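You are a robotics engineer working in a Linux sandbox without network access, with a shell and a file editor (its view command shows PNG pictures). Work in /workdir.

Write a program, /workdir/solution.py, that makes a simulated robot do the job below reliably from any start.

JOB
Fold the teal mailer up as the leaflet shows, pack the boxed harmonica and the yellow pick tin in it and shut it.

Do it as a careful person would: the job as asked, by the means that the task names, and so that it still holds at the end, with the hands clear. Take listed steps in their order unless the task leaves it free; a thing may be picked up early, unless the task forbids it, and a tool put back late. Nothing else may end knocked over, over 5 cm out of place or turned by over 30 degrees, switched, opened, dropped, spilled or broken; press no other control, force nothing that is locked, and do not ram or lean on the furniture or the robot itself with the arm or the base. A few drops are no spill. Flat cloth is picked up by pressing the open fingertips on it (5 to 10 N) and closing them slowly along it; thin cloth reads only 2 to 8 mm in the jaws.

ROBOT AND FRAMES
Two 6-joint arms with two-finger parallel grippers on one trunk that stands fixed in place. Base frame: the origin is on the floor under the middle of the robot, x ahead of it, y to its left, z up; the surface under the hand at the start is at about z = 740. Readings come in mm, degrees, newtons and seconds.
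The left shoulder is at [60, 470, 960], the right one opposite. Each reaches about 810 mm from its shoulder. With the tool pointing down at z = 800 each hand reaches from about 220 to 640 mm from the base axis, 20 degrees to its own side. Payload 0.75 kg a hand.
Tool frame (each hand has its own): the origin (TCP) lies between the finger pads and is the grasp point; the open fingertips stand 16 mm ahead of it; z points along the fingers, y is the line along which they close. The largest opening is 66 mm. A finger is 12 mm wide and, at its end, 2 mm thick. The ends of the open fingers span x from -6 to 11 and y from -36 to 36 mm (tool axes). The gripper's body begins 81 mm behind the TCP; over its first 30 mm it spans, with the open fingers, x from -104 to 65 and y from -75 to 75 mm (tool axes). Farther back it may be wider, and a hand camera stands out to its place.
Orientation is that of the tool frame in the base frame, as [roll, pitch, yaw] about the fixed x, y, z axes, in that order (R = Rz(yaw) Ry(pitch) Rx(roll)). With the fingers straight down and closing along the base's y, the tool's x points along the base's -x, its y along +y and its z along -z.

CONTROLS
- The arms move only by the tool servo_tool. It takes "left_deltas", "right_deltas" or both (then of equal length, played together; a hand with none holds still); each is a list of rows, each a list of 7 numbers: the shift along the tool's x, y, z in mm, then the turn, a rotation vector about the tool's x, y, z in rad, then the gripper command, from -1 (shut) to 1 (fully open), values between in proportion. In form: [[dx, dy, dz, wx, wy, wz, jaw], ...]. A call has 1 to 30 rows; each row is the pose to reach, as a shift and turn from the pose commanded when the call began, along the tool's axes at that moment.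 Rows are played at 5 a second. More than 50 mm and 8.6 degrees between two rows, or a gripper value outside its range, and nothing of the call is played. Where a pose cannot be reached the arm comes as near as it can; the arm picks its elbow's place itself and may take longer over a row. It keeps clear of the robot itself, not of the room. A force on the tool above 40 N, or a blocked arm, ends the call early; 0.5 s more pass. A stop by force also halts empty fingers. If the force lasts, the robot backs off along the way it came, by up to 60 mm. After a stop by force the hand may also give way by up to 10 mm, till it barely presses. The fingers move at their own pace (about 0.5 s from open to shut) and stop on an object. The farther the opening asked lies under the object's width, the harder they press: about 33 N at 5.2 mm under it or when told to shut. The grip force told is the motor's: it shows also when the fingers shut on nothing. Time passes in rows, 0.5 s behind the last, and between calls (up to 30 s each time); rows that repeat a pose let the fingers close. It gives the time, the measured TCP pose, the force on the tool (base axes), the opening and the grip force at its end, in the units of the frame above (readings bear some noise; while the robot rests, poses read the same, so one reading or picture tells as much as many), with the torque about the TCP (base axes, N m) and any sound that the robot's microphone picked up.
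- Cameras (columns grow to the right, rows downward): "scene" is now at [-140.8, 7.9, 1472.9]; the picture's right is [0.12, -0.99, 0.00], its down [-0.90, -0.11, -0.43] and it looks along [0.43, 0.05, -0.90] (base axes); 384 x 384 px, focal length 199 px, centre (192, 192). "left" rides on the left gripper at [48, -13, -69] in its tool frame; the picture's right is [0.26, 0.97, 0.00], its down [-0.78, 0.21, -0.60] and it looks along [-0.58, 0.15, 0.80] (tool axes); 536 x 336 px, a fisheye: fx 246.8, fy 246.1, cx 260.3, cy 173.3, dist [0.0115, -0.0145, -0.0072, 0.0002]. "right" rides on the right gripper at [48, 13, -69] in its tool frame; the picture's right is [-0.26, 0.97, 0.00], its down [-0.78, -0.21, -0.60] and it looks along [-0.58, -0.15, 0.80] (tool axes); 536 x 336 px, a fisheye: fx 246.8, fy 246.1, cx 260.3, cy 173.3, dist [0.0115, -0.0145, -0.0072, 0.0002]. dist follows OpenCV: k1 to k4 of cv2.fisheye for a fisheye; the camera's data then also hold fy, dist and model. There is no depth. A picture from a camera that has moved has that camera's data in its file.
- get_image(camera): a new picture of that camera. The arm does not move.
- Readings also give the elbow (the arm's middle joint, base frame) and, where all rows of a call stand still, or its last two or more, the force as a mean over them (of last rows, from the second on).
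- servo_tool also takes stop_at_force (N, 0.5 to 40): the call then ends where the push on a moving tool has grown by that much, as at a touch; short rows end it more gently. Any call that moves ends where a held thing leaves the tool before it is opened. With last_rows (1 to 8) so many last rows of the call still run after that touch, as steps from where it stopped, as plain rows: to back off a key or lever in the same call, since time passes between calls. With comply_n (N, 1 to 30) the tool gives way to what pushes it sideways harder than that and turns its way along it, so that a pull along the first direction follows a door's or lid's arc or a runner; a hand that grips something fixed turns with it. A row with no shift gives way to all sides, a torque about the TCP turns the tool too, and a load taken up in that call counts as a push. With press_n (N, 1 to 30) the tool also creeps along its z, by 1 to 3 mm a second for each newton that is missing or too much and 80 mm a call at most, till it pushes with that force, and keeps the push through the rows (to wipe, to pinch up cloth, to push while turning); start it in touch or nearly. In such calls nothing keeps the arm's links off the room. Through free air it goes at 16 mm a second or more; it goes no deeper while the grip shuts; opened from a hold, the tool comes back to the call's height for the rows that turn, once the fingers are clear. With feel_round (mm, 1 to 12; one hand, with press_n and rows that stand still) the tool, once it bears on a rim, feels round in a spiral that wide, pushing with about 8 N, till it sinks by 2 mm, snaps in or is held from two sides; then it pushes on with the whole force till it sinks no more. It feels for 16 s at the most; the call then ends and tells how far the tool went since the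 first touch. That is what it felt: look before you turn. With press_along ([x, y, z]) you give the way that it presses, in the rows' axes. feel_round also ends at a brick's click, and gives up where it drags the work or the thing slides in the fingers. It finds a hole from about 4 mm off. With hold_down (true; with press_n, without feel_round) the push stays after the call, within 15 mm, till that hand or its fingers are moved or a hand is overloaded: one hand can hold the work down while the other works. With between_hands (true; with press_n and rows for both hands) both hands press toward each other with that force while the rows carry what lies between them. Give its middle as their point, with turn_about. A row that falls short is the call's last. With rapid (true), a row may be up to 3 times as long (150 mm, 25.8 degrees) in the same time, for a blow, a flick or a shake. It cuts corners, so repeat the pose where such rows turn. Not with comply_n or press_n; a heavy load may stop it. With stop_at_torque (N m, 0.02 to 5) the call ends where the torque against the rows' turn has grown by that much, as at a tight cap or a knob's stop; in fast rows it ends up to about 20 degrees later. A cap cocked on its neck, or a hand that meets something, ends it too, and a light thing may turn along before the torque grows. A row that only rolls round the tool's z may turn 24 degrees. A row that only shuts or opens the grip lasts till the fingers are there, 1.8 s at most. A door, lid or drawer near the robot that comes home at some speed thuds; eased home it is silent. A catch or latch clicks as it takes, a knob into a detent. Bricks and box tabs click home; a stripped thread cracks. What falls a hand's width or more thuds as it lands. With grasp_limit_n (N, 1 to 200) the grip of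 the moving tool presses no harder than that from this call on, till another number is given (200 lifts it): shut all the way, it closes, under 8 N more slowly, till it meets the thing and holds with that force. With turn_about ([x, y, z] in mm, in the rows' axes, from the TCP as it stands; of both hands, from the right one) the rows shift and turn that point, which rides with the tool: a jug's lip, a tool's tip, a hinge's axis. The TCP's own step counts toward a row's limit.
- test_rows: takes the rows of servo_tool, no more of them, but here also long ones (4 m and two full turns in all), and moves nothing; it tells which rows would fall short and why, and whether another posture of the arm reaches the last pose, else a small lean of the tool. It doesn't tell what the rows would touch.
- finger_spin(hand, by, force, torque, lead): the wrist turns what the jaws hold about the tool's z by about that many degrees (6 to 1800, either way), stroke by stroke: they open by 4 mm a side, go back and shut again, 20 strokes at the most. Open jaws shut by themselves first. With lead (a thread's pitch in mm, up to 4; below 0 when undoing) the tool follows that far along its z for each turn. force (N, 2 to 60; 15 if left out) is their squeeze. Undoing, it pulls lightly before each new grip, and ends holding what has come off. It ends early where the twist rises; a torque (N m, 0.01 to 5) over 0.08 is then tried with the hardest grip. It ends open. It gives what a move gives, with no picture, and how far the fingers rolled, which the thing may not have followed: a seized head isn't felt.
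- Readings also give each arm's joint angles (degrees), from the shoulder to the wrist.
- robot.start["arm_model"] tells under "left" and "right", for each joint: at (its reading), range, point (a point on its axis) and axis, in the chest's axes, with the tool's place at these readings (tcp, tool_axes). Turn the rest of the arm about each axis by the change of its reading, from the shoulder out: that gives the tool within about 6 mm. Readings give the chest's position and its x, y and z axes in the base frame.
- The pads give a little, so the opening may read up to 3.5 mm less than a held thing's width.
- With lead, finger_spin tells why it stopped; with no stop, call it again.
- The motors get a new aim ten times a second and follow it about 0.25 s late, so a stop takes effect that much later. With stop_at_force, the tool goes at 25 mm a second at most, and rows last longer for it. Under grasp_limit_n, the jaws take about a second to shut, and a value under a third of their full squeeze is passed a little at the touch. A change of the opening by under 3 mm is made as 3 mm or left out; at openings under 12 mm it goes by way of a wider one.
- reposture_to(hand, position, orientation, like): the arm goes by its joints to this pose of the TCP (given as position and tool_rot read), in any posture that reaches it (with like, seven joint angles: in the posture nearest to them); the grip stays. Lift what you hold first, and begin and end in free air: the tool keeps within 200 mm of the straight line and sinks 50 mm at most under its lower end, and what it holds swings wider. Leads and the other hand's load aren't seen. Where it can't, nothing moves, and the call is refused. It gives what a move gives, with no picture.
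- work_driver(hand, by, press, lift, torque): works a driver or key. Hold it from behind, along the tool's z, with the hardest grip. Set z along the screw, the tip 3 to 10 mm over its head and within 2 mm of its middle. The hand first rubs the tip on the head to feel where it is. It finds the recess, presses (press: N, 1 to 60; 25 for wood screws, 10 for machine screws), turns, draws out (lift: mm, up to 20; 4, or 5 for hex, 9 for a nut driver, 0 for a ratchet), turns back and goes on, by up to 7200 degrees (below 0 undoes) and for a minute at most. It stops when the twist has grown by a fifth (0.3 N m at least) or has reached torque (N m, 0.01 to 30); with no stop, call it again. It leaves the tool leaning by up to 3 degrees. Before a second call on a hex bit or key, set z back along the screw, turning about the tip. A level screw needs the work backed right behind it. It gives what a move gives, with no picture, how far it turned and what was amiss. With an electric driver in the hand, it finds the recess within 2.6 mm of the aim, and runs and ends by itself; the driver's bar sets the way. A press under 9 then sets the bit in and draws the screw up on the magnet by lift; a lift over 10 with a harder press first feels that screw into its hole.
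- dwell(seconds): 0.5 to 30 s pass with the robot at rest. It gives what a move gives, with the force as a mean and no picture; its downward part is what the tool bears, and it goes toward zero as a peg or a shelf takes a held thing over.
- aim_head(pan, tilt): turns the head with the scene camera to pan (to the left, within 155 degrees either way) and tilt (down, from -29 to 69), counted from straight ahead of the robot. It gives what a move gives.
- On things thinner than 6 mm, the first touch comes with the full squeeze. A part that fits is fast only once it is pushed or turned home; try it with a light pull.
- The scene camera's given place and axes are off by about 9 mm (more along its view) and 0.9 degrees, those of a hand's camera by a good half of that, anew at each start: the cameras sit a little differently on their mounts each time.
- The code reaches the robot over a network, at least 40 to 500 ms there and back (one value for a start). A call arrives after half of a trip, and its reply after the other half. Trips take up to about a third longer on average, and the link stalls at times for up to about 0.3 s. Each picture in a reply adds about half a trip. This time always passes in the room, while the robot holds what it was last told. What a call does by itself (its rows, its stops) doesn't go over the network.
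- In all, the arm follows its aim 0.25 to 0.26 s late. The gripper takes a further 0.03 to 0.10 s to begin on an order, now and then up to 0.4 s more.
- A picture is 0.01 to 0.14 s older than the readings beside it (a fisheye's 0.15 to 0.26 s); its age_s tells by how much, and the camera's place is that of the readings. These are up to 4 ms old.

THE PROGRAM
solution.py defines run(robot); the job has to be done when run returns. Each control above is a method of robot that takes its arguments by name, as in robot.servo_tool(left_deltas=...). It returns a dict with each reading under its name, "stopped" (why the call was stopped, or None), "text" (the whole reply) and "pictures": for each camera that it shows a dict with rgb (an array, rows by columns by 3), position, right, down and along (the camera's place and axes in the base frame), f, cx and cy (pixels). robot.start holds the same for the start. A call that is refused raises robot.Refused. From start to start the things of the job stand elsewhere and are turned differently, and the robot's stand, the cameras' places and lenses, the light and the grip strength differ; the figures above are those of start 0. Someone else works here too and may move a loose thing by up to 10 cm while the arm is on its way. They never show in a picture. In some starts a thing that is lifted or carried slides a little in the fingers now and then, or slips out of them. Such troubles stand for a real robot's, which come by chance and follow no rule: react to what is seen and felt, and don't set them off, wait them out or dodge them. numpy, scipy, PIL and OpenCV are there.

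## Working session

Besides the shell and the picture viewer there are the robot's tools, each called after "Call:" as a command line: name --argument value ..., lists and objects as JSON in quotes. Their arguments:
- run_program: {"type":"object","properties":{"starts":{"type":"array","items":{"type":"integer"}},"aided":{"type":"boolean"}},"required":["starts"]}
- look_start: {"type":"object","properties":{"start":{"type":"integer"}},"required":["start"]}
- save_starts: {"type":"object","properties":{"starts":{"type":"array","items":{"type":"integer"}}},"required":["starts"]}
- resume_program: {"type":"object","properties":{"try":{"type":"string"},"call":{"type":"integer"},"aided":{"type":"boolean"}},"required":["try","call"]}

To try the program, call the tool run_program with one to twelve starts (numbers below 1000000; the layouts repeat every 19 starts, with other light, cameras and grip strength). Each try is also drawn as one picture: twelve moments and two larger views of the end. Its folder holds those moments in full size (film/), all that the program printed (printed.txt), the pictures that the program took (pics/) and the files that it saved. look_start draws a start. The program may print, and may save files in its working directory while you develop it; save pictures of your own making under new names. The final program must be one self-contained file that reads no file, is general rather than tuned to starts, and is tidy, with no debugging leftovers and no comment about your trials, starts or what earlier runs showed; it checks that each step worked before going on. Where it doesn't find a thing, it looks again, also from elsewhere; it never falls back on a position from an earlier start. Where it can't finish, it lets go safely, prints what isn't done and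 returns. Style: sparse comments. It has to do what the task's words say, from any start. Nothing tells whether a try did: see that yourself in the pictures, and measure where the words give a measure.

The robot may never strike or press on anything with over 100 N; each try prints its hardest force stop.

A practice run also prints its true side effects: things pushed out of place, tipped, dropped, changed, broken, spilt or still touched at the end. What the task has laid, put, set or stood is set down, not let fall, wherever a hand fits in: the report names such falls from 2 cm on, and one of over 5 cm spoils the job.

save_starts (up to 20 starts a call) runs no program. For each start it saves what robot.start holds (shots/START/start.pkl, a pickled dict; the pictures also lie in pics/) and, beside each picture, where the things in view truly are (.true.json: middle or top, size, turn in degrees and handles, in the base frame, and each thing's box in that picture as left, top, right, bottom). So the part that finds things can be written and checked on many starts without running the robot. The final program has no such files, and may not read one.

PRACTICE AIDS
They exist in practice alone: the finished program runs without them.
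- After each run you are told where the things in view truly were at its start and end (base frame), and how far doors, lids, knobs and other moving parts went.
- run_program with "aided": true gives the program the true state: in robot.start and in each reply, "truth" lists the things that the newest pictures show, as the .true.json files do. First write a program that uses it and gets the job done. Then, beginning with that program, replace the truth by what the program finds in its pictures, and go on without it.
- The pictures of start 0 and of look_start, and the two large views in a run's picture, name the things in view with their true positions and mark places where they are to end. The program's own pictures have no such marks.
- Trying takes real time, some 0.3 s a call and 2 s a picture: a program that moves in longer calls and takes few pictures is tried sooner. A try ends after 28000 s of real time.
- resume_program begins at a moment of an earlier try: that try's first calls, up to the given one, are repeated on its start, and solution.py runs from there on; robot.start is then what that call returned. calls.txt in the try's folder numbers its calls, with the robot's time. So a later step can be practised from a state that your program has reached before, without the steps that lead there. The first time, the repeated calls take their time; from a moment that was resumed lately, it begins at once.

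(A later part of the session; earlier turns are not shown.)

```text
truly, parts that move: teal mailer left back ear turns from 90 (shut) to 0 (open) degrees: 0 at the start, -21.3 to 147.4 on the way, 89.5 at the end; teal mailer left wall top turns from 90 (shut) to 0 (open) degrees: 0 at the start, -0.2 to 99.4 on the way, 89.4 at the end; teal mailer left inner wall turns from 90 (shut) to 0 (open) degrees: 0 at the start, -0.2 to 110.2 on the way, 89.9 at the end; teal mailer left outer wall turns from 90 (shut) to 0 (open) degrees: -0 at the start, -0 to 90.4 on the way, 89.5 at the end; teal mailer right back ear turns from 90 (shut) to 0 (open) degrees: 0 at the start, -30.7 to 153.3 on the way, 89.5 at the end; teal mailer left lid wing turns from 90 (shut) to 0 (open) degrees: 0 at the start, -0.4 to 161.9 on the way, 94.6 at the end; teal mailer right outer wall turns from 90 (shut) to 0 (open) degrees: -0 at the start, -0 to 90.5 on the way, 89.6 at the end; teal mailer right lid wing turns from 90 (shut) to 0 (open) degrees: 0 at the start, 0 to 162.5 on the way, 95.3 at the end
The mailer is folded, packed and shut.

start 41: the program ran to its end; ended at 1114 s after 539 calls; force stops 0; side effects: none; picture: runs/067_start41/film.png
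truly, at the start (base frame, mm): teal mailer middle [369.0, 18.0, 741.0], turned -56.0 degrees; boxed harmonica middle [437.0, 308.0, 750.0], turned -117.0 degrees; teal mailer inside top [372.0, 20.0, 743.0], turned -56.0 degrees; yellow pick tin middle [335.0, -280.0, 748.0], turned -90.0 degrees; teal mailer left outer wall middle [302.0, 116.0, 741.0], turned to -0.0 degrees (shut 90.0, open 0.0); teal mailer left wall top middle [283.0, 144.0, 741.0], turned to 0.0 degrees (shut 90.0, open 0.0); teal mailer left front ear middle [239.0, 61.0, 741.0], turned to -0.0 degrees (shut 90.0, open 0.0); teal mailer left inner wall middle [264.0, 172.0, 741.0], turned to 0.0 degrees (shut 90.0, open 0.0); teal mailer front wall middle [299.0, -29.0, 741.0], turned to 0.0 degrees (shut 90.0, open 0.0); teal mailer left back ear middle [376.0, 154.0, 741.0], turned to 0.0 degrees (shut 90.0, open 0.0); teal mailer right front ear middle [361.0, -118.0, 741.0], turned to -0.0 degrees (shut 90.0, open 0.0); teal mailer back wall middle [438.0, 65.0, 741.0], turned to -0.0 degrees (shut 90.0, open 0.0); teal mailer right outer wall middle [435.0, -81.0, 741.0], turned to -0.0 degrees (shut 90.0, open 0.0); teal mailer right wall top middle [454.0, -109.0, 741.0], turned to 0.0 degrees (shut 90.0, open 0.0); teal mailer left lid wing middle [451.0, 193.0, 741.0], turned to 0.0 degrees (shut 90.0, open 0.0); teal mailer right inner wall middle [473.0, -137.0, 741.0], turned to 0.0 degrees (shut 90.0, open 0.0)
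truly, at the end (base frame, mm): teal mailer right wall top middle [254.0, -106.0, 802.0], turned to 92.1 degrees (shut 90.0, open 0.0); teal mailer right outer wall middle [253.0, -109.0, 772.0], turned to 89.6 degrees (shut 90.0, open 0.0); teal mailer right lid wing middle [260.0, -98.0, 778.0], turned to 93.4 degrees (shut 90.0, open 0.0); teal mailer left wall top middle [339.0, 42.0, 802.0], turned to 92.3 degrees (shut 90.0, open 0.0); teal mailer back wall middle [342.0, -58.0, 772.0], turned to 91.2 degrees (shut 90.0, open 0.0); teal mailer lid middle [297.0, -32.0, 800.0], turned to 91.3 degrees (shut 90.0, open 0.0); teal mailer left outer wall middle [340.0, 45.0, 772.0], turned to 89.6 degrees (shut 90.0, open 0.0); teal mailer left inner wall middle [337.0, 39.0, 772.0], turned to 87.1 degrees (shut 90.0, open 0.0); orange t-shirt middle [556.0, -435.0, 776.0], its own corners (two of the hem, then the upper outer ends) [[560.0, -514.0, 745.0], [552.0, -442.0, 745.0], [654.0, -386.0, 745.0], [479.0, -490.0, 745.0]], the middle of its top edge [579.0, -351.0, 749.0], 20% lying open; shirt basket middle [565.0, -438.0, 785.0], turned 0.0 degrees; teal mailer front wall middle [250.0, -5.0, 772.0], turned to 89.2 degrees (shut 90.0, open 0.0)
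truly, parts that move: teal mailer left outer wall turns from 90 (shut) to 0 (open) degrees: -0 at the start, -0 to 90.4 on the way, 89.6 at the end; teal mailer left wall top turns from 90 (shut) to 0 (open) degrees: 0 at the start, 0 to 99.2 on the way, 92.3 at the end; teal mailer left front ear turns from 90 (shut) to 0 (open) degrees: -0 at the start, -31.5 to 148.8 on the way, 89.5 at the end; teal mailer left inner wall turns from 90 (shut) to 0 (open) degrees: 0 at the start, 0 to 110.3 on the way, 87.1 at the end; teal mailer front wall turns from 90 (shut) to 0 (open) degrees: 0 at the start, 0 to 147.8 on the way, 89.2 at the end; teal mailer left back ear turns from 90 (shut) to 0 (open) degrees: 0 at the start, -31.7 to 147.9 on the way, 89.5 at the end; teal mailer right front ear turns from 90 (shut) to 0 (open) degrees: -0 at the start, -31.5 to 152.6 on the way, 89.5 at the end; teal mailer back wall turns from 90 (shut) to 0 (open) degrees: -0 at the start, -0 to 146.6 on the way, 91.2 at the end
Trying to pack the pick tin: the pick tin has been moved
The mailer is folded, packed and shut.

start 42: the program ran to its end; ended at 1051 s after 501 calls; force stops 0; side effects: none; picture: runs/067_start42/film.png
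truly, at the start (base frame, mm): teal mailer middle [334.0, 8.0, 741.0], turned -81.0 degrees; boxed harmonica middle [427.0, 414.0, 750.0], turned -150.0 degrees; teal mailer inside top [338.0, 9.0, 743.0], turned -81.0 degrees; yellow pick tin middle [335.0, -280.0, 748.0], turned -90.0 degrees; teal mailer left lid wing middle [484.0, 132.0, 741.0], turned to 0.0 degrees (shut 90.0, open 0.0); teal mailer left back ear middle [399.0, 128.0, 741.0], turned to 0.0 degrees (shut 90.0, open 0.0); teal mailer left inner wall middle [306.0, 192.0, 741.0], turned to 0.0 degrees (shut 90.0, open 0.0); teal mailer right wall top middle [358.0, -143.0, 741.0], turned to 0.0 degrees (shut 90.0, open 0.0); teal mailer right outer wall middle [352.0, -109.0, 741.0], turned to -0.0 degrees (shut 90.0, open 0.0); teal mailer right inner wall middle [363.0, -176.0, 741.0], turned to 0.0 degrees (shut 90.0, open 0.0); teal mailer right front ear middle [269.0, -111.0, 741.0], turned to -0.0 degrees (shut 90.0, open 0.0); teal mailer left wall top middle [311.0, 160.0, 741.0], turned to 0.0 degrees (shut 90.0, open 0.0); teal mailer left outer wall middle [316.0, 126.0, 741.0], turned to -0.0 degrees (shut 90.0, open 0.0); teal mailer right back ear middle [432.0, -86.0, 741.0], turned to 0.0 degrees (shut 90.0, open 0.0); teal mailer front wall middle [252.0, -4.0, 741.0], turned to 0.0 degrees (shut 90.0, open 0.0); teal mailer lid middle [499.0, 34.0, 741.0], turned to -0.0 degrees (shut 90.0, open 0.0)
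truly, at the end (base frame, mm): teal mailer right wall top middle [255.0, -108.0, 802.0], turned to 91.7 degrees (shut 90.0, open 0.0); teal mailer right outer wall middle [253.0, -111.0, 772.0], turned to 89.6 degrees (shut 90.0, open 0.0); teal mailer right lid wing middle [261.0, -99.0, 778.0], turned to 94.8 degrees (shut 90.0, open 0.0); teal mailer right inner wall middle [257.0, -104.0, 772.0], turned to 87.7 degrees (shut 90.0, open 0.0); teal mailer left wall top middle [341.0, 39.0, 802.0], turned to 91.7 degrees (shut 90.0, open 0.0); teal mailer back wall middle [343.0, -61.0, 772.0], turned to 91.2 degrees (shut 90.0, open 0.0); teal mailer lid middle [298.0, -34.0, 800.0], turned to 91.3 degrees (shut 90.0, open 0.0); teal mailer left outer wall middle [343.0, 42.0, 772.0], turned to 89.6 degrees (shut 90.0, open 0.0); teal mailer left inner wall middle [339.0, 36.0, 772.0], turned to 87.6 degrees (shut 90.0, open 0.0); orange t-shirt middle [556.0, -435.0, 776.0], its own corners (two of the hem, then the upper outer ends) [[560.0, -514.0, 745.0], [552.0, -442.0, 745.0], [654.0, -386.0, 745.0], [479.0, -490.0, 745.0]], the middle of its top edge [579.0, -351.0, 749.0], 20% lying open; shirt basket middle [565.0, -438.0, 785.0], turned 0.0 degrees; teal mailer front wall middle [252.0, -7.0, 772.0], turned to 89.2 degrees (shut 90.0, open 0.0)
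truly, parts that move: teal mailer left lid wing turns from 90 (shut) to 0 (open) degrees: 0 at the start, -0.6 to 161.8 on the way, 94.7 at the end; teal mailer left back ear turns from 90 (shut) to 0 (open) degrees: 0 at the start, -32.9 to 144.7 on the way, 89.5 at the end; teal mailer left inner wall turns from 90 (shut) to 0 (open) degrees: 0 at the start, 0 to 107.8 on the way, 87.6 at the end; teal mailer right wall top turns from 90 (shut) to 0 (open) degrees: 0 at the start, 0 to 97.8 on the way, 91.7 at the end; teal mailer right outer wall turns from 90 (shut) to 0 (open) degrees: -0 at the start, -0 to 90.5 on the way, 89.6 at the end; teal mailer right inner wall turns from 90 (shut) to 0 (open) degrees: 0 at the start, 0 to 110.5 on the way, 87.7 at the end; teal mailer right front ear turns from 90 (shut) to 0 (open) degrees: -0 at the start, -29.4 to 142.4 on the way, 89.5 at the end; teal mailer left wall top turns from 90 (shut) to 0 (open) degrees: 0 at the start, -0.1 to 99.3 on the way, 91.7 at the end
The mailer is folded, packed and shut.

start 43: the program ran to its end; ended at 1129 s after 489 calls; force stops 0; side effects: none; picture: runs/067_start43/film.png
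truly, at the start (base frame, mm): teal mailer middle [349.0, -68.0, 741.0], turned -124.0 degrees; boxed harmonica middle [449.0, 317.0, 750.0], turned -4.0 degrees; teal mailer inside top [353.0, -70.0, 743.0], turned -124.0 degrees; yellow pick tin middle [335.0, -280.0, 748.0], turned -90.0 degrees; teal mailer left front ear middle [342.0, 68.0, 741.0], turned to -0.0 degrees (shut 90.0, open 0.0); teal mailer left outer wall middle [416.0, 31.0, 741.0], turned to -0.0 degrees (shut 90.0, open 0.0); teal mailer left wall top middle [435.0, 59.0, 741.0], turned to 0.0 degrees (shut 90.0, open 0.0); teal mailer left inner wall middle [454.0, 86.0, 741.0], turned to 0.0 degrees (shut 90.0, open 0.0); teal mailer front wall middle [280.0, -21.0, 741.0], turned to 0.0 degrees (shut 90.0, open 0.0); teal mailer right back ear middle [357.0, -204.0, 741.0], turned to 0.0 degrees (shut 90.0, open 0.0); teal mailer right lid wing middle [431.0, -244.0, 741.0], turned to 0.0 degrees (shut 90.0, open 0.0); teal mailer right outer wall middle [282.0, -166.0, 741.0], turned to -0.0 degrees (shut 90.0, open 0.0); teal mailer right wall top middle [263.0, -194.0, 741.0], turned to 0.0 degrees (shut 90.0, open 0.0); teal mailer right inner wall middle [245.0, -222.0, 741.0], turned to 0.0 degrees (shut 90.0, open 0.0); teal mailer left back ear middle [479.0, -24.0, 741.0], turned to 0.0 degrees (shut 90.0, open 0.0); teal mailer back wall middle [419.0, -115.0, 741.0], turned to -0.0 degrees (shut 90.0, open 0.0)
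truly, at the end (base frame, mm): teal mailer right wall top middle [256.0, -103.0, 802.0], turned to 93.6 degrees (shut 90.0, open 0.0); teal mailer right outer wall middle [255.0, -106.0, 772.0], turned to 89.6 degrees (shut 90.0, open 0.0); teal mailer right lid wing middle [262.0, -96.0, 778.0], turned to 93.3 degrees (shut 90.0, open 0.0); teal mailer right inner wall middle [258.0, -100.0, 772.0], turned to 85.8 degrees (shut 90.0, open 0.0); teal mailer left wall top middle [342.0, 44.0, 802.0], turned to 90.7 degrees (shut 90.0, open 0.0); teal mailer back wall middle [345.0, -56.0, 772.0], turned to 91.1 degrees (shut 90.0, open 0.0); teal mailer lid middle [300.0, -30.0, 800.0], turned to 91.5 degrees (shut 90.0, open 0.0); teal mailer left outer wall middle [344.0, 47.0, 772.0], turned to 89.5 degrees (shut 90.0, open 0.0); orange t-shirt middle [557.0, -435.0, 776.0], its own corners (two of the hem, then the upper outer ends) [[562.0, -515.0, 745.0], [554.0, -442.0, 745.0], [656.0, -387.0, 745.0], [480.0, -490.0, 745.0]], the middle of its top edge [581.0, -351.0, 749.0], 20% lying open; shirt basket middle [567.0, -439.0, 785.0], turned 0.0 degrees; teal mailer front wall middle [253.0, -2.0, 772.0], turned to 89.2 degrees (shut 90.0, open 0.0)
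truly, parts that move: teal mailer left front ear turns from 90 (shut) to 0 (open) degrees: -0 at the start, -37 to 142 on the way, 89.5 at the end; teal mailer left outer wall turns from 90 (shut) to 0 (open) degrees: -0 at the start, -1 to 90.4 on the way, 89.5 at the end; teal mailer left wall top turns from 90 (shut) to 0 (open) degrees: 0 at the start, 0 to 99.4 on the way, 90.7 at the end; teal mailer left inner wall turns from 90 (shut) to 0 (open) degrees: 0 at the start, 0 to 108.5 on the way, 88.7 at the end; teal mailer front wall turns from 90 (shut) to 0 (open) degrees: 0 at the start, 0 to 149.1 on the way, 89.2 at the end; teal mailer right back ear turns from 90 (shut) to 0 (open) degrees: 0 at the start, -30.7 to 149.8 on the way, 89.5 at the end; teal mailer right lid wing turns from 90 (shut) to 0 (open) degrees: 0 at the start, -0.2 to 158.7 on the way, 93.3 at the end; teal mailer right outer wall turns from 90 (shut) to 0 (open) degrees: -0 at the start, -0.2 to 90.5 on the way, 89.6 at the end
The mailer is folded, packed and shut.

start 44: the program ran to its end; ended at 1025 s after 496 calls; force stops 0; side effects: none; picture: runs/067_start44/film.png
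truly, at the start (base frame, mm): teal mailer middle [282.0, 35.0, 741.0], turned -59.0 degrees; boxed harmonica middle [424.0, 349.0, 750.0], turned 159.0 degrees; teal mailer inside top [286.0, 37.0, 743.0], turned -59.0 degrees; yellow pick tin middle [335.0, -280.0, 748.0], turned -90.0 degrees; teal mailer left lid wing middle [373.0, 206.0, 741.0], turned to 0.0 degrees (shut 90.0, open 0.0); teal mailer left back ear middle [297.0, 170.0, 741.0], turned to 0.0 degrees (shut 90.0, open 0.0); teal mailer lid middle [425.0, 121.0, 741.0], turned to -0.0 degrees (shut 90.0, open 0.0); teal mailer back wall middle [354.0, 78.0, 741.0], turned to -0.0 degrees (shut 90.0, open 0.0); teal mailer tuck flap middle [492.0, 162.0, 741.0], turned to -0.0 degrees (shut 90.0, open 0.0); teal mailer right front ear middle [268.0, -101.0, 741.0], turned to -0.0 degrees (shut 90.0, open 0.0); teal mailer left outer wall middle [220.0, 136.0, 741.0], turned to -0.0 degrees (shut 90.0, open 0.0); teal mailer right outer wall middle [344.0, -67.0, 741.0], turned to -0.0 degrees (shut 90.0, open 0.0); teal mailer left wall top middle [203.0, 165.0, 741.0], turned to 0.0 degrees (shut 90.0, open 0.0); teal mailer right wall top middle [362.0, -96.0, 741.0], turned to 0.0 degrees (shut 90.0, open 0.0); teal mailer front wall middle [211.0, -9.0, 741.0], turned to 0.0 degrees (shut 90.0, open 0.0); teal mailer left inner wall middle [186.0, 194.0, 741.0], turned to 0.0 degrees (shut 90.0, open 0.0)
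truly, at the end (base frame, mm): teal mailer right wall top middle [258.0, -101.0, 802.0], turned to 92.9 degrees (shut 90.0, open 0.0); teal mailer right outer wall middle [256.0, -104.0, 772.0], turned to 89.6 degrees (shut 90.0, open 0.0); teal mailer right lid wing middle [263.0, -93.0, 778.0], turned to 93.3 degrees (shut 90.0, open 0.0); teal mailer right inner wall middle [260.0, -98.0, 772.0], turned to 86.4 degrees (shut 90.0, open 0.0); teal mailer left wall top middle [340.0, 48.0, 802.0], turned to 93.2 degrees (shut 90.0, open 0.0); teal mailer back wall middle [345.0, -52.0, 772.0], turned to 91.2 degrees (shut 90.0, open 0.0); teal mailer lid middle [299.0, -27.0, 800.0], turned to 91.3 degrees (shut 90.0, open 0.0); teal mailer left outer wall middle [342.0, 51.0, 772.0], turned to 89.6 degrees (shut 90.0, open 0.0); teal mailer left inner wall middle [338.0, 45.0, 772.0], turned to 86.1 degrees (shut 90.0, open 0.0); orange t-shirt middle [556.0, -435.0, 776.0], its own corners (two of the hem, then the upper outer ends) [[560.0, -514.0, 745.0], [552.0, -442.0, 745.0], [654.0, -386.0, 745.0], [479.0, -490.0, 745.0]], the middle of its top edge [578.0, -351.0, 749.0], 20% lying open; shirt basket middle [565.0, -438.0, 785.0], turned 0.0 degrees; teal mailer front wall middle [252.0, -1.0, 772.0], turned to 89.2 degrees (shut 90.0, open 0.0)
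truly, parts that move: teal mailer left lid wing turns from 90 (shut) to 0 (open) degrees: 0 at the start, -0.3 to 162.7 on the way, 94.2 at the end; teal mailer left back ear turns from 90 (shut) to 0 (open) degrees: 0 at the start, -29.9 to 145.8 on the way, 89.5 at the end; teal mailer lid turns from 90 (shut) to 0 (open) degrees: -0 at the start, -29.3 to 91.3 on the way, 91.3 at the end; teal mailer back wall turns from 90 (shut) to 0 (open) degrees: -0 at the start, -0 to 145 on the way, 91.2 at the end; teal mailer tuck flap turns from 90 (shut) to 0 (open) degrees: -0 at the start, -0 to 120.5 on the way, 88.2 at the end; teal mailer right front ear turns from 90 (shut) to 0 (open) degrees: -0 at the start, -28.1 to 141.1 on the way, 89.5 at the end; teal mailer left outer wall turns from 90 (shut) to 0 (open) degrees: -0 at the start, -0.4 to 90.4 on the way, 89.6 at the end; teal mailer right outer wall turns from 90 (shut) to 0 (open) degrees: -0 at the start, -0 to 90.5 on the way, 89.6 at the end
Trying to pack the pick tin: the pick tin has been moved
The mailer is folded, packed and shut.

start 45: the program ran to its end; ended at 1712 s after 810 calls; force stops 0; side effects: none; picture: runs/067_start45/film.png
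truly, at the start (base frame, mm): teal mailer middle [336.0, -39.0, 741.0], turned -121.0 degrees; boxed harmonica middle [434.0, 366.0, 750.0], turned 48.0 degrees; teal mailer inside top [340.0, -41.0, 743.0], turned -121.0 degrees; yellow pick tin middle [335.0, -280.0, 748.0], turned -90.0 degrees; teal mailer left front ear middle [322.0, 96.0, 741.0], turned to -0.0 degrees (shut 90.0, open 0.0); teal mailer right back ear middle [351.0, -175.0, 741.0], turned to 0.0 degrees (shut 90.0, open 0.0); teal mailer right outer wall middle [275.0, -141.0, 741.0], turned to -0.0 degrees (shut 90.0, open 0.0); teal mailer right wall top middle [257.0, -170.0, 741.0], turned to 0.0 degrees (shut 90.0, open 0.0); teal mailer left outer wall middle [398.0, 63.0, 741.0], turned to -0.0 degrees (shut 90.0, open 0.0); teal mailer left wall top middle [415.0, 92.0, 741.0], turned to 0.0 degrees (shut 90.0, open 0.0); teal mailer left inner wall middle [433.0, 120.0, 741.0], turned to 0.0 degrees (shut 90.0, open 0.0); teal mailer back wall middle [408.0, -83.0, 741.0], turned to -0.0 degrees (shut 90.0, open 0.0); teal mailer right inner wall middle [240.0, -198.0, 741.0], turned to 0.0 degrees (shut 90.0, open 0.0); teal mailer right lid wing middle [428.0, -210.0, 741.0], turned to 0.0 degrees (shut 90.0, open 0.0); teal mailer right front ear middle [210.0, -89.0, 741.0], turned to -0.0 degrees (shut 90.0, open 0.0); teal mailer front wall middle [265.0, 4.0, 741.0], turned to 0.0 degrees (shut 90.0, open 0.0)
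truly, at the end (base frame, mm): teal mailer right wall top middle [260.0, -110.0, 802.0], turned to 93.7 degrees (shut 90.0, open 0.0); teal mailer right outer wall middle [258.0, -113.0, 772.0], turned to 89.6 degrees (shut 90.0, open 0.0); teal mailer right lid wing middle [266.0, -102.0, 778.0], turned to 95.2 degrees (shut 90.0, open 0.0); teal mailer right inner wall middle [262.0, -107.0, 772.0], turned to 85.7 degrees (shut 90.0, open 0.0); teal mailer left wall top middle [346.0, 37.0, 802.0], turned to 92.7 degrees (shut 90.0, open 0.0); teal mailer back wall middle [349.0, -63.0, 772.0], turned to 91.2 degrees (shut 90.0, open 0.0); teal mailer lid middle [303.0, -36.0, 800.0], turned to 91.3 degrees (shut 90.0, open 0.0); teal mailer left outer wall middle [347.0, 40.0, 772.0], turned to 89.6 degrees (shut 90.0, open 0.0); teal mailer left inner wall middle [344.0, 34.0, 772.0], turned to 86.6 degrees (shut 90.0, open 0.0); orange t-shirt middle [556.0, -435.0, 776.0], its own corners (two of the hem, then the upper outer ends) [[560.0, -514.0, 745.0], [552.0, -442.0, 745.0], [654.0, -386.0, 745.0], [479.0, -490.0, 745.0]], the middle of its top edge [578.0, -351.0, 749.0], 20% lying open; shirt basket middle [565.0, -438.0, 785.0], turned 0.0 degrees; teal mailer front wall middle [256.0, -9.0, 772.0], turned to 89.2 degrees (shut 90.0, open 0.0)
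truly, parts that move: teal mailer left front ear turns from 90 (shut) to 0 (open) degrees: -0 at the start, -35.6 to 142.3 on the way, 89.5 at the end; teal mailer right back ear turns from 90 (shut) to 0 (open) degrees: 0 at the start, -31.9 to 149.8 on the way, 89.5 at the end; teal mailer right outer wall turns from 90 (shut) to 0 (open) degrees: -0 at the start, -0.8 to 90.5 on the way, 89.6 at the end; teal mailer right wall top turns from 90 (shut) to 0 (open) degrees: 0 at the start, 0 to 98.1 on the way, 93.7 at the end; teal mailer left outer wall turns from 90 (shut) to 0 (open) degrees: -0 at the start, -0.2 to 90.4 on the way, 89.6 at the end; teal mailer left wall top turns from 90 (shut) to 0 (open) degrees: 0 at the start, 0 to 99.3 on the way, 92.7 at the end; teal mailer left inner wall turns from 90 (shut) to 0 (open) degrees: 0 at the start, 0 to 107.1 on the way, 86.6 at the end; teal mailer back wall turns from 90 (shut) to 0 (open) degrees: -0 at the start, -0 to 146.4 on the way, 91.2 at the end
Trying to raise the back wall: the right back ear panel does not come off the table
Trying to raise the back wall: the right back ear panel does not come off the table
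Trying to raise the back wall: the right back ear panel does not come off the table
Trying to raise the back wall: the right back ear panel does not come off the table
Trying to raise the back wall: a path is out of reach
The mailer is folded, packed and shut.

start 46: the program ran to its end; ended at 1083 s after 514 calls; force stops 0; side effects: none; picture: runs/067_start46/film.png
truly, at the start (base frame, mm): teal mailer middle [265.0, -22.0, 741.0], turned -115.0 degrees; boxed harmonica middle [449.0, 383.0, 750.0], turned 116.0 degrees; teal mailer inside top [269.0, -24.0, 743.0], turned -115.0 degrees; yellow pick tin middle [335.0, -280.0, 748.0], turned -90.0 degrees; teal mailer back wall middle [341.0, -58.0, 741.0], turned to -0.0 degrees (shut 90.0, open 0.0); teal mailer right back ear middle [294.0, -155.0, 741.0], turned to 0.0 degrees (shut 90.0, open 0.0); teal mailer left inner wall middle [344.0, 147.0, 741.0], turned to 0.0 degrees (shut 90.0, open 0.0); teal mailer left wall top middle [330.0, 116.0, 741.0], turned to 0.0 degrees (shut 90.0, open 0.0); teal mailer left outer wall middle [315.0, 86.0, 741.0], turned to -0.0 degrees (shut 90.0, open 0.0); teal mailer right lid wing middle [374.0, -183.0, 741.0], turned to 0.0 degrees (shut 90.0, open 0.0); teal mailer lid middle [416.0, -92.0, 741.0], turned to -0.0 degrees (shut 90.0, open 0.0); teal mailer left front ear middle [236.0, 111.0, 741.0], turned to -0.0 degrees (shut 90.0, open 0.0); teal mailer right outer wall middle [215.0, -130.0, 741.0], turned to -0.0 degrees (shut 90.0, open 0.0); teal mailer left back ear middle [386.0, 41.0, 741.0], turned to 0.0 degrees (shut 90.0, open 0.0); teal mailer right wall top middle [200.0, -161.0, 741.0], turned to 0.0 degrees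 (shut 90.0, open 0.0); teal mailer tuck flap middle [487.0, -126.0, 741.0], turned to -0.0 degrees (shut 90.0, open 0.0)
truly, at the end (base frame, mm): teal mailer right wall top middle [249.0, -109.0, 802.0], turned to 93.8 degrees (shut 90.0, open 0.0); teal mailer right outer wall middle [247.0, -112.0, 772.0], turned to 89.6 degrees (shut 90.0, open 0.0); teal mailer right lid wing middle [255.0, -101.0, 778.0], turned to 96.1 degrees (shut 90.0, open 0.0); teal mailer left wall top middle [337.0, 37.0, 802.0], turned to 92.6 degrees (shut 90.0, open 0.0); teal mailer back wall middle [338.0, -63.0, 772.0], turned to 91.3 degrees (shut 90.0, open 0.0); teal mailer lid middle [293.0, -36.0, 800.0], turned to 91.3 degrees (shut 90.0, open 0.0); teal mailer left outer wall middle [338.0, 40.0, 772.0], turned to 89.6 degrees (shut 90.0, open 0.0); teal mailer left inner wall middle [335.0, 34.0, 772.0], turned to 86.7 degrees (shut 90.0, open 0.0); orange t-shirt middle [556.0, -435.0, 776.0], its own corners (two of the hem, then the upper outer ends) [[560.0, -514.0, 745.0], [552.0, -442.0, 745.0], [654.0, -386.0, 745.0], [479.0, -490.0, 745.0]], the middle of its top edge [579.0, -351.0, 749.0], 20% lying open; shirt basket middle [565.0, -438.0, 785.0], turned 0.0 degrees; teal mailer front wall middle [247.0, -8.0, 772.0], turned to 89.2 degrees (shut 90.0, open 0.0)
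truly, parts that move: teal mailer back wall turns from 90 (shut) to 0 (open) degrees: -0 at the start, -0 to 146.5 on the way, 91.3 at the end; teal mailer right back ear turns from 90 (shut) to 0 (open) degrees: 0 at the start, -33.5 to 157.1 on the way, 89.5 at the end; teal mailer left inner wall turns from 90 (shut) to 0 (open) degrees: 0 at the start, -0.2 to 107.7 on the way, 86.7 at the end; teal mailer left wall top turns from 90 (shut) to 0 (open) degrees: 0 at the start, -0.1 to 99.3 on the way, 92.6 at the end; teal mailer left outer wall turns from 90 (shut) to 0 (open) degrees: -0 at the start, -0 to 90.4 on the way, 89.6 at the end; teal mailer right lid wing turns from 90 (shut) to 0 (open) degrees: 0 at the start, 0 to 164.4 on the way, 96.1 at the end; teal mailer lid turns from 90 (shut) to 0 (open) degrees: -0 at the start, -29.1 to 91.3 on the way, 91.3 at the end; teal mailer left front ear turns from 90 (shut) to 0 (open) degrees: -0 at the start, -30 to 146.1 on the way, 89.5 at the end
The mailer is folded, packed and shut.

start 47: the program ran to its end; ended at 1049 s after 497 calls; force stops 0; side effects: none; picture: runs/067_start47/film.png
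truly, at the start (base frame, mm): teal mailer middle [288.0, 6.0, 741.0], turned -70.0 degrees; boxed harmonica middle [407.0, 394.0, 750.0], turned -16.0 degrees; teal mailer inside top [292.0, 8.0, 743.0], turned -70.0 degrees; yellow pick tin middle [335.0, -280.0, 748.0], turned -90.0 degrees; teal mailer left lid wing middle [411.0, 157.0, 741.0], turned to 0.0 degrees (shut 90.0, open 0.0); teal mailer left back ear middle [329.0, 137.0, 741.0], turned to 0.0 degrees (shut 90.0, open 0.0); teal mailer right wall top middle [341.0, -137.0, 741.0], turned to 0.0 degrees (shut 90.0, open 0.0); teal mailer right outer wall middle [329.0, -105.0, 741.0], turned to -0.0 degrees (shut 90.0, open 0.0); teal mailer right inner wall middle [352.0, -168.0, 741.0], turned to 0.0 degrees (shut 90.0, open 0.0); teal mailer right front ear middle [248.0, -124.0, 741.0], turned to -0.0 degrees (shut 90.0, open 0.0); teal mailer left wall top middle [236.0, 150.0, 741.0], turned to 0.0 degrees (shut 90.0, open 0.0); teal mailer left inner wall middle [224.0, 181.0, 741.0], turned to 0.0 degrees (shut 90.0, open 0.0); teal mailer left outer wall middle [247.0, 118.0, 741.0], turned to -0.0 degrees (shut 90.0, open 0.0); teal mailer right back ear middle [403.0, -67.0, 741.0], turned to 0.0 degrees (shut 90.0, open 0.0); teal mailer lid middle [445.0, 64.0, 741.0], turned to -0.0 degrees (shut 90.0, open 0.0); teal mailer back wall middle [367.0, 35.0, 741.0], turned to -0.0 degrees (shut 90.0, open 0.0)
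truly, at the end (base frame, mm): teal mailer right wall top middle [258.0, -107.0, 802.0], turned to 93.6 degrees (shut 90.0, open 0.0); teal mailer right outer wall middle [256.0, -110.0, 772.0], turned to 89.6 degrees (shut 90.0, open 0.0); teal mailer right lid wing middle [264.0, -100.0, 778.0], turned to 93.5 degrees (shut 90.0, open 0.0); teal mailer right inner wall middle [260.0, -104.0, 772.0], turned to 85.7 degrees (shut 90.0, open 0.0); teal mailer left wall top middle [346.0, 38.0, 802.0], turned to 91.0 degrees (shut 90.0, open 0.0); teal mailer back wall middle [347.0, -62.0, 772.0], turned to 91.2 degrees (shut 90.0, open 0.0); teal mailer lid middle [302.0, -35.0, 800.0], turned to 91.3 degrees (shut 90.0, open 0.0); teal mailer left outer wall middle [348.0, 41.0, 772.0], turned to 89.6 degrees (shut 90.0, open 0.0); teal mailer left inner wall middle [344.0, 35.0, 772.0], turned to 88.3 degrees (shut 90.0, open 0.0); orange t-shirt middle [556.0, -435.0, 776.0], its own corners (two of the hem, then the upper outer ends) [[560.0, -514.0, 745.0], [552.0, -442.0, 745.0], [654.0, -386.0, 745.0], [479.0, -490.0, 745.0]], the middle of its top edge [578.0, -351.0, 749.0], 20% lying open; shirt basket middle [565.0, -438.0, 785.0], turned 0.0 degrees; teal mailer front wall middle [256.0, -6.0, 772.0], turned to 89.2 degrees (shut 90.0, open 0.0)
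truly, parts that move: teal mailer left lid wing turns from 90 (shut) to 0 (open) degrees: 0 at the start, -0.9 to 163.2 on the way, 95.6 at the end; teal mailer left back ear turns from 90 (shut) to 0 (open) degrees: 0 at the start, -32.7 to 148.9 on the way, 89.5 at the end; teal mailer right wall top turns from 90 (shut) to 0 (open) degrees: 0 at the start, 0 to 97.8 on the way, 93.6 at the end; teal mailer right outer wall turns from 90 (shut) to 0 (open) degrees: -0 at the start, -0 to 90.5 on the way, 89.6 at the end; teal mailer right inner wall turns from 90 (shut) to 0 (open) degrees: 0 at the start, -0.1 to 110.4 on the way, 85.7 at the end; teal mailer right front ear turns from 90 (shut) to 0 (open) degrees: -0 at the start, -23.4 to 142.5 on the way, 89.5 at the end; teal mailer left wall top turns from 90 (shut) to 0 (open) degrees: 0 at the start, 0 to 99.4 on the way, 91 at the end; teal mailer left inner wall turns from 90 (shut) to 0 (open) degrees: 0 at the start, 0 to 110.5 on the way, 88.3 at the end
The mailer is folded, packed and shut.
```

View /workdir/runs/067_start45/film.png

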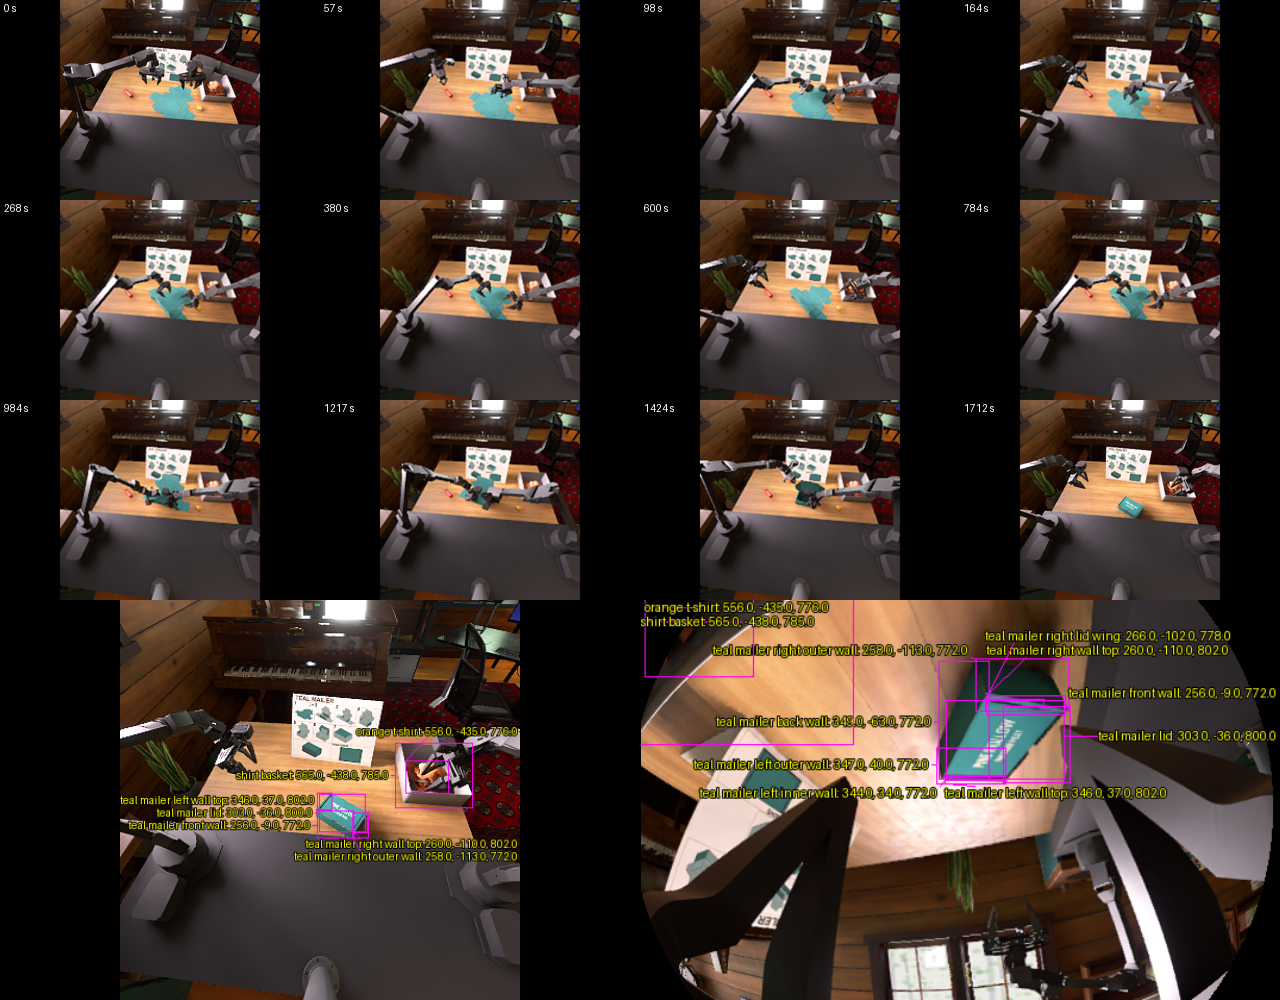

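```bash
cd /workdir && md5sum solution.py dev/final_v1.py && ls runs/067_start45 && ls runs/067_start45/pics | wc -l && sed -n '100,104p' runs/067_start45/calls.txt | cut -c1-300; grep -h 'pry' runs/064_start*/trace.txt | grep -v ' pic ' | grep -E '[lr][0-9]+:[89]' | cut -c1-110
```

```text
d4a7cf85eddab8875616250e4f90c2df  solution.py
d4a7cf85eddab8875616250e4f90c2df  dev/final_v1.py
calls.txt
film
film.png
pics
printed.txt
solution.py
274
100 183.7 s get_image
101 185.4 s servo_tool
102 186.7 s servo_tool
103 189.4 s servo_tool
104 194.5 s servo_tool
97 pry:1077 r3:86,-116,29 e0,0,-1 w66.0
98 pry:1078 r3:86,-116,26 e0,-2,1 w65.6
99 pry:1081 r10:90,-107,26 e4,-1,1 w66.0
100 pry:1083 r22:90,-86,60 e4,14,12 w66.0 Rbe=4 box=338/17/-45/0/0
101 pry:1084 r8:84,-120,72 e-2,2,3 w66.0
103 pry:1077 r3:85,-116,29 e-1,0,0 w66.0
104 pry:1078 r3:86,-117,26 e0,-2,1 w65.6
105 pry:1081 r10:90,-96,30 e4,11,5 w66.0 Rbe=20
106 pry:1083 r22:90,-87,57 e4,13,9 w66.0 Rbe=50
107 pry:1084 r8:86,-120,71 e0,2,1 w66.0 Rbe=22
129 pry:1077 r3:85,-115,30 e-1,1,0 w65.9
130 pry:1078 r3:85,-115,26 e-1,-1,1 w65.7
131 pry:1081 r10:89,-103,28 e3,3,4 w65.9 Rbe=3 box=359/24/-49/0/0
132 pry:1083 r22:89,-87,63 e3,13,15 w65.9 Rbe=48 box=360/25/-49/0/0
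133 pry:1084 r8:85,-122,70 e-1,0,0 w65.9 Rbe=21
90 pry:1077 l3:87,116,29 e1,0,0 w65.8
91 pry:1078 l3:87,117,26 e1,2,1 w65.3
92 pry:1081 l10:90,107,28 e4,0,3 w66.0 box=343/-14/45/0/0
93 pry:1083 l22:90,86,60 e4,-15,12 w65.8
94 pry:1084 l8:86,121,70 e0,-1,0 w65.8
96 pry:1077 l3:87,115,30 e1,-1,0 w65.8
97 pry:1078 l3:87,115,26 e1,0,1 w65.3
98 pry:1081 l10:90,107,26 e4,1,1 w66.0 box=344/-15/45/0/0
99 pry:1083 l22:91,89,63 e5,-11,15 w66.0 Lbe=47 box=346/-16/44/0/0
100 pry:1084 l8:86,121,70 e0,-2,0 w65.8 Lbe=21
125 pry:1077 l3:86,115,29 e0,0,-1 w65.9
126 pry:1078 l3:86,116,26 e0,1,1 w65.5
127 pry:1081 l10:90,104,29 e4,-3,4 w65.9 box=356/-15/47/1/0
128 pry:1083 l22:91,85,59 e5,-15,11 w65.9 box=356/-16/47/0/0
129 pry:1084 l8:85,122,69 e-1,0,-1 w65.9
131 pry:1077 l3:86,115,30 e0,0,0 w65.9
132 pry:1078 l3:86,116,26 e0,1,1 w65.5
133 pry:1081 l10:90,104,26 e4,-2,1 w65.9 box=358/-18/47/0/0
134 pry:1083 l22:89,92,58 e3,-8,10 w65.9 Lbe=39 box=359/-20/47/0/0
135 pry:1084 l8:84,121,68 e-2,-2,-1 w65.9 Lbe=17
92 pry:1077 l3:84,117,28 e-2,2,-2 w65.7
94 pry:1078 l3:86,116,26 e0,1,1 w65.1
95 pry:1081 l10:91,105,27 e5,-2,2 w66.0 box=360/-23/47/0/0
96 pry:1083 l22:91,86,66 e5,-14,18 w65.7 Lbe=52 box=361/-24/47/0/0
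97 pry:1084 l8:85,123,71 e-1,0,1 w65.7 Lbe=24
113 pry:1077 l3:84,115,28 e-2,-1,-1 w66.0
116 pry:1078 l3:86,116,26 e0,1,1 w65.4
117 pry:1081 l10:91,107,26 e5,0,1 w66.0 box=345/-18/47/0/0
118 pry:1083 l22:91,88,64 e5,-12,16 w66.0 Lbe=48 box=347/-20/46/0/0
119 pry:1084 l8:86,121,71 e0,-1,1 w66.0 Lbe=22
```

```bash
cd /workdir && md5sum solution.py dev/final_v1.py && wc -l dev/p1.py dev/p2.py dev/p3.py && grep -n "def " dev/p3.py
```

```text
d4a7cf85eddab8875616250e4f90c2df  solution.py
d4a7cf85eddab8875616250e4f90c2df  dev/final_v1.py
  378 dev/p1.py
  525 dev/p2.py
  746 dev/p3.py
 1649 total
9:def at(b, a, p, R, gap=SHUT, finger=0, push=(0, 0, 0), frame=None):
15:def parked(a):
19:def hover(b, a, w):
25:def inspect(b, a, p, *changed):
37:def release(b):
45:def survey(b, *changed):
51:def pin(b, a, p, leans):
53:    def pose():
61:def unpin(b, a):
67:def grasp(b, a, wall):
68:    def pose():
82:def take(b, a, wall, to):
102:def glide(b, routes):
117:def drag(b, goal):
119:    def notch(a, y, z, push=0):
120:        def pose(k, y, z):
126:    def both(*route, **options):
142:def lay_askew(b, within):
154:def about(b, a, crease, out, R):
159:    def tip(r, deg, gap=OPEN, shift=0):
164:def pry(b, a, name, tip, r, enough):
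186:def raise_front(b):
196:        def scoop(deg):
201:        def press(deg):
215:def raise_back(b):
222:    def grip(wall, deg, gap=SHUT, finger=0):
226:    def swung(wall):
229:    def bend(now, to):
265:def fold_ear(b, a, wall, to):
269:    def tip(deg, force=0, r=38):
284:def fold_ears(b, a):
299:def right_back(b, a, to):
301:    def tip(wall, off=0):
312:def raise_side(b, a):
314:    def under(y, z, gap=46):
329:def over_side(b, a, z, gap=SHUT, force=0):
333:def roll_side(b, a):
335:    def jaws(y, z, out, gap):
338:    def pinch(gap, z, up=0):
366:def press_top(b, a):
374:def lock_side(b, a):
401:def fold_tuck(b):
405:    def grip(lid, tuck, gap=SHUT):
430:def turn_wing(b, a):
432:    def grip(deg, gap=SHUT):
448:def press_wing(b, a):
450:    def tip(deg):
464:def fold_wing(b, a):
482:def set_out(b):
493:def above(a, spot, height):
497:def find(b, thing):
499:    def glimpses():
523:def clearance(box, w):
530:def pick(b, a, thing, spot, view, spin):
532:    def merit(w):
539:    def pose(turn):
553:def reach_in(b, a, start, work, end):
555:    def tips(x, y, z, force=0):
563:def nudge(b, a):
568:def shove(b, a, thing, now, to):
575:def put_in(b, a, thing, spot, view):
589:    def holds():
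613:def put_back(b, a, route, source):
621:def lies_inside(b, a, thing):
644:def pack(b, thing):
652:def shut_lid(b):
656:    def on_lid(lid, short=0):
659:    def steer(lid, tuck):
666:    def press(lid, ahead=4, force=2):
670:    def stop(x, y, z):
701:def retreat(b):
718:def plan(b):
726:def attempt(b, what, step, *arguments):
739:def run(robot):
```

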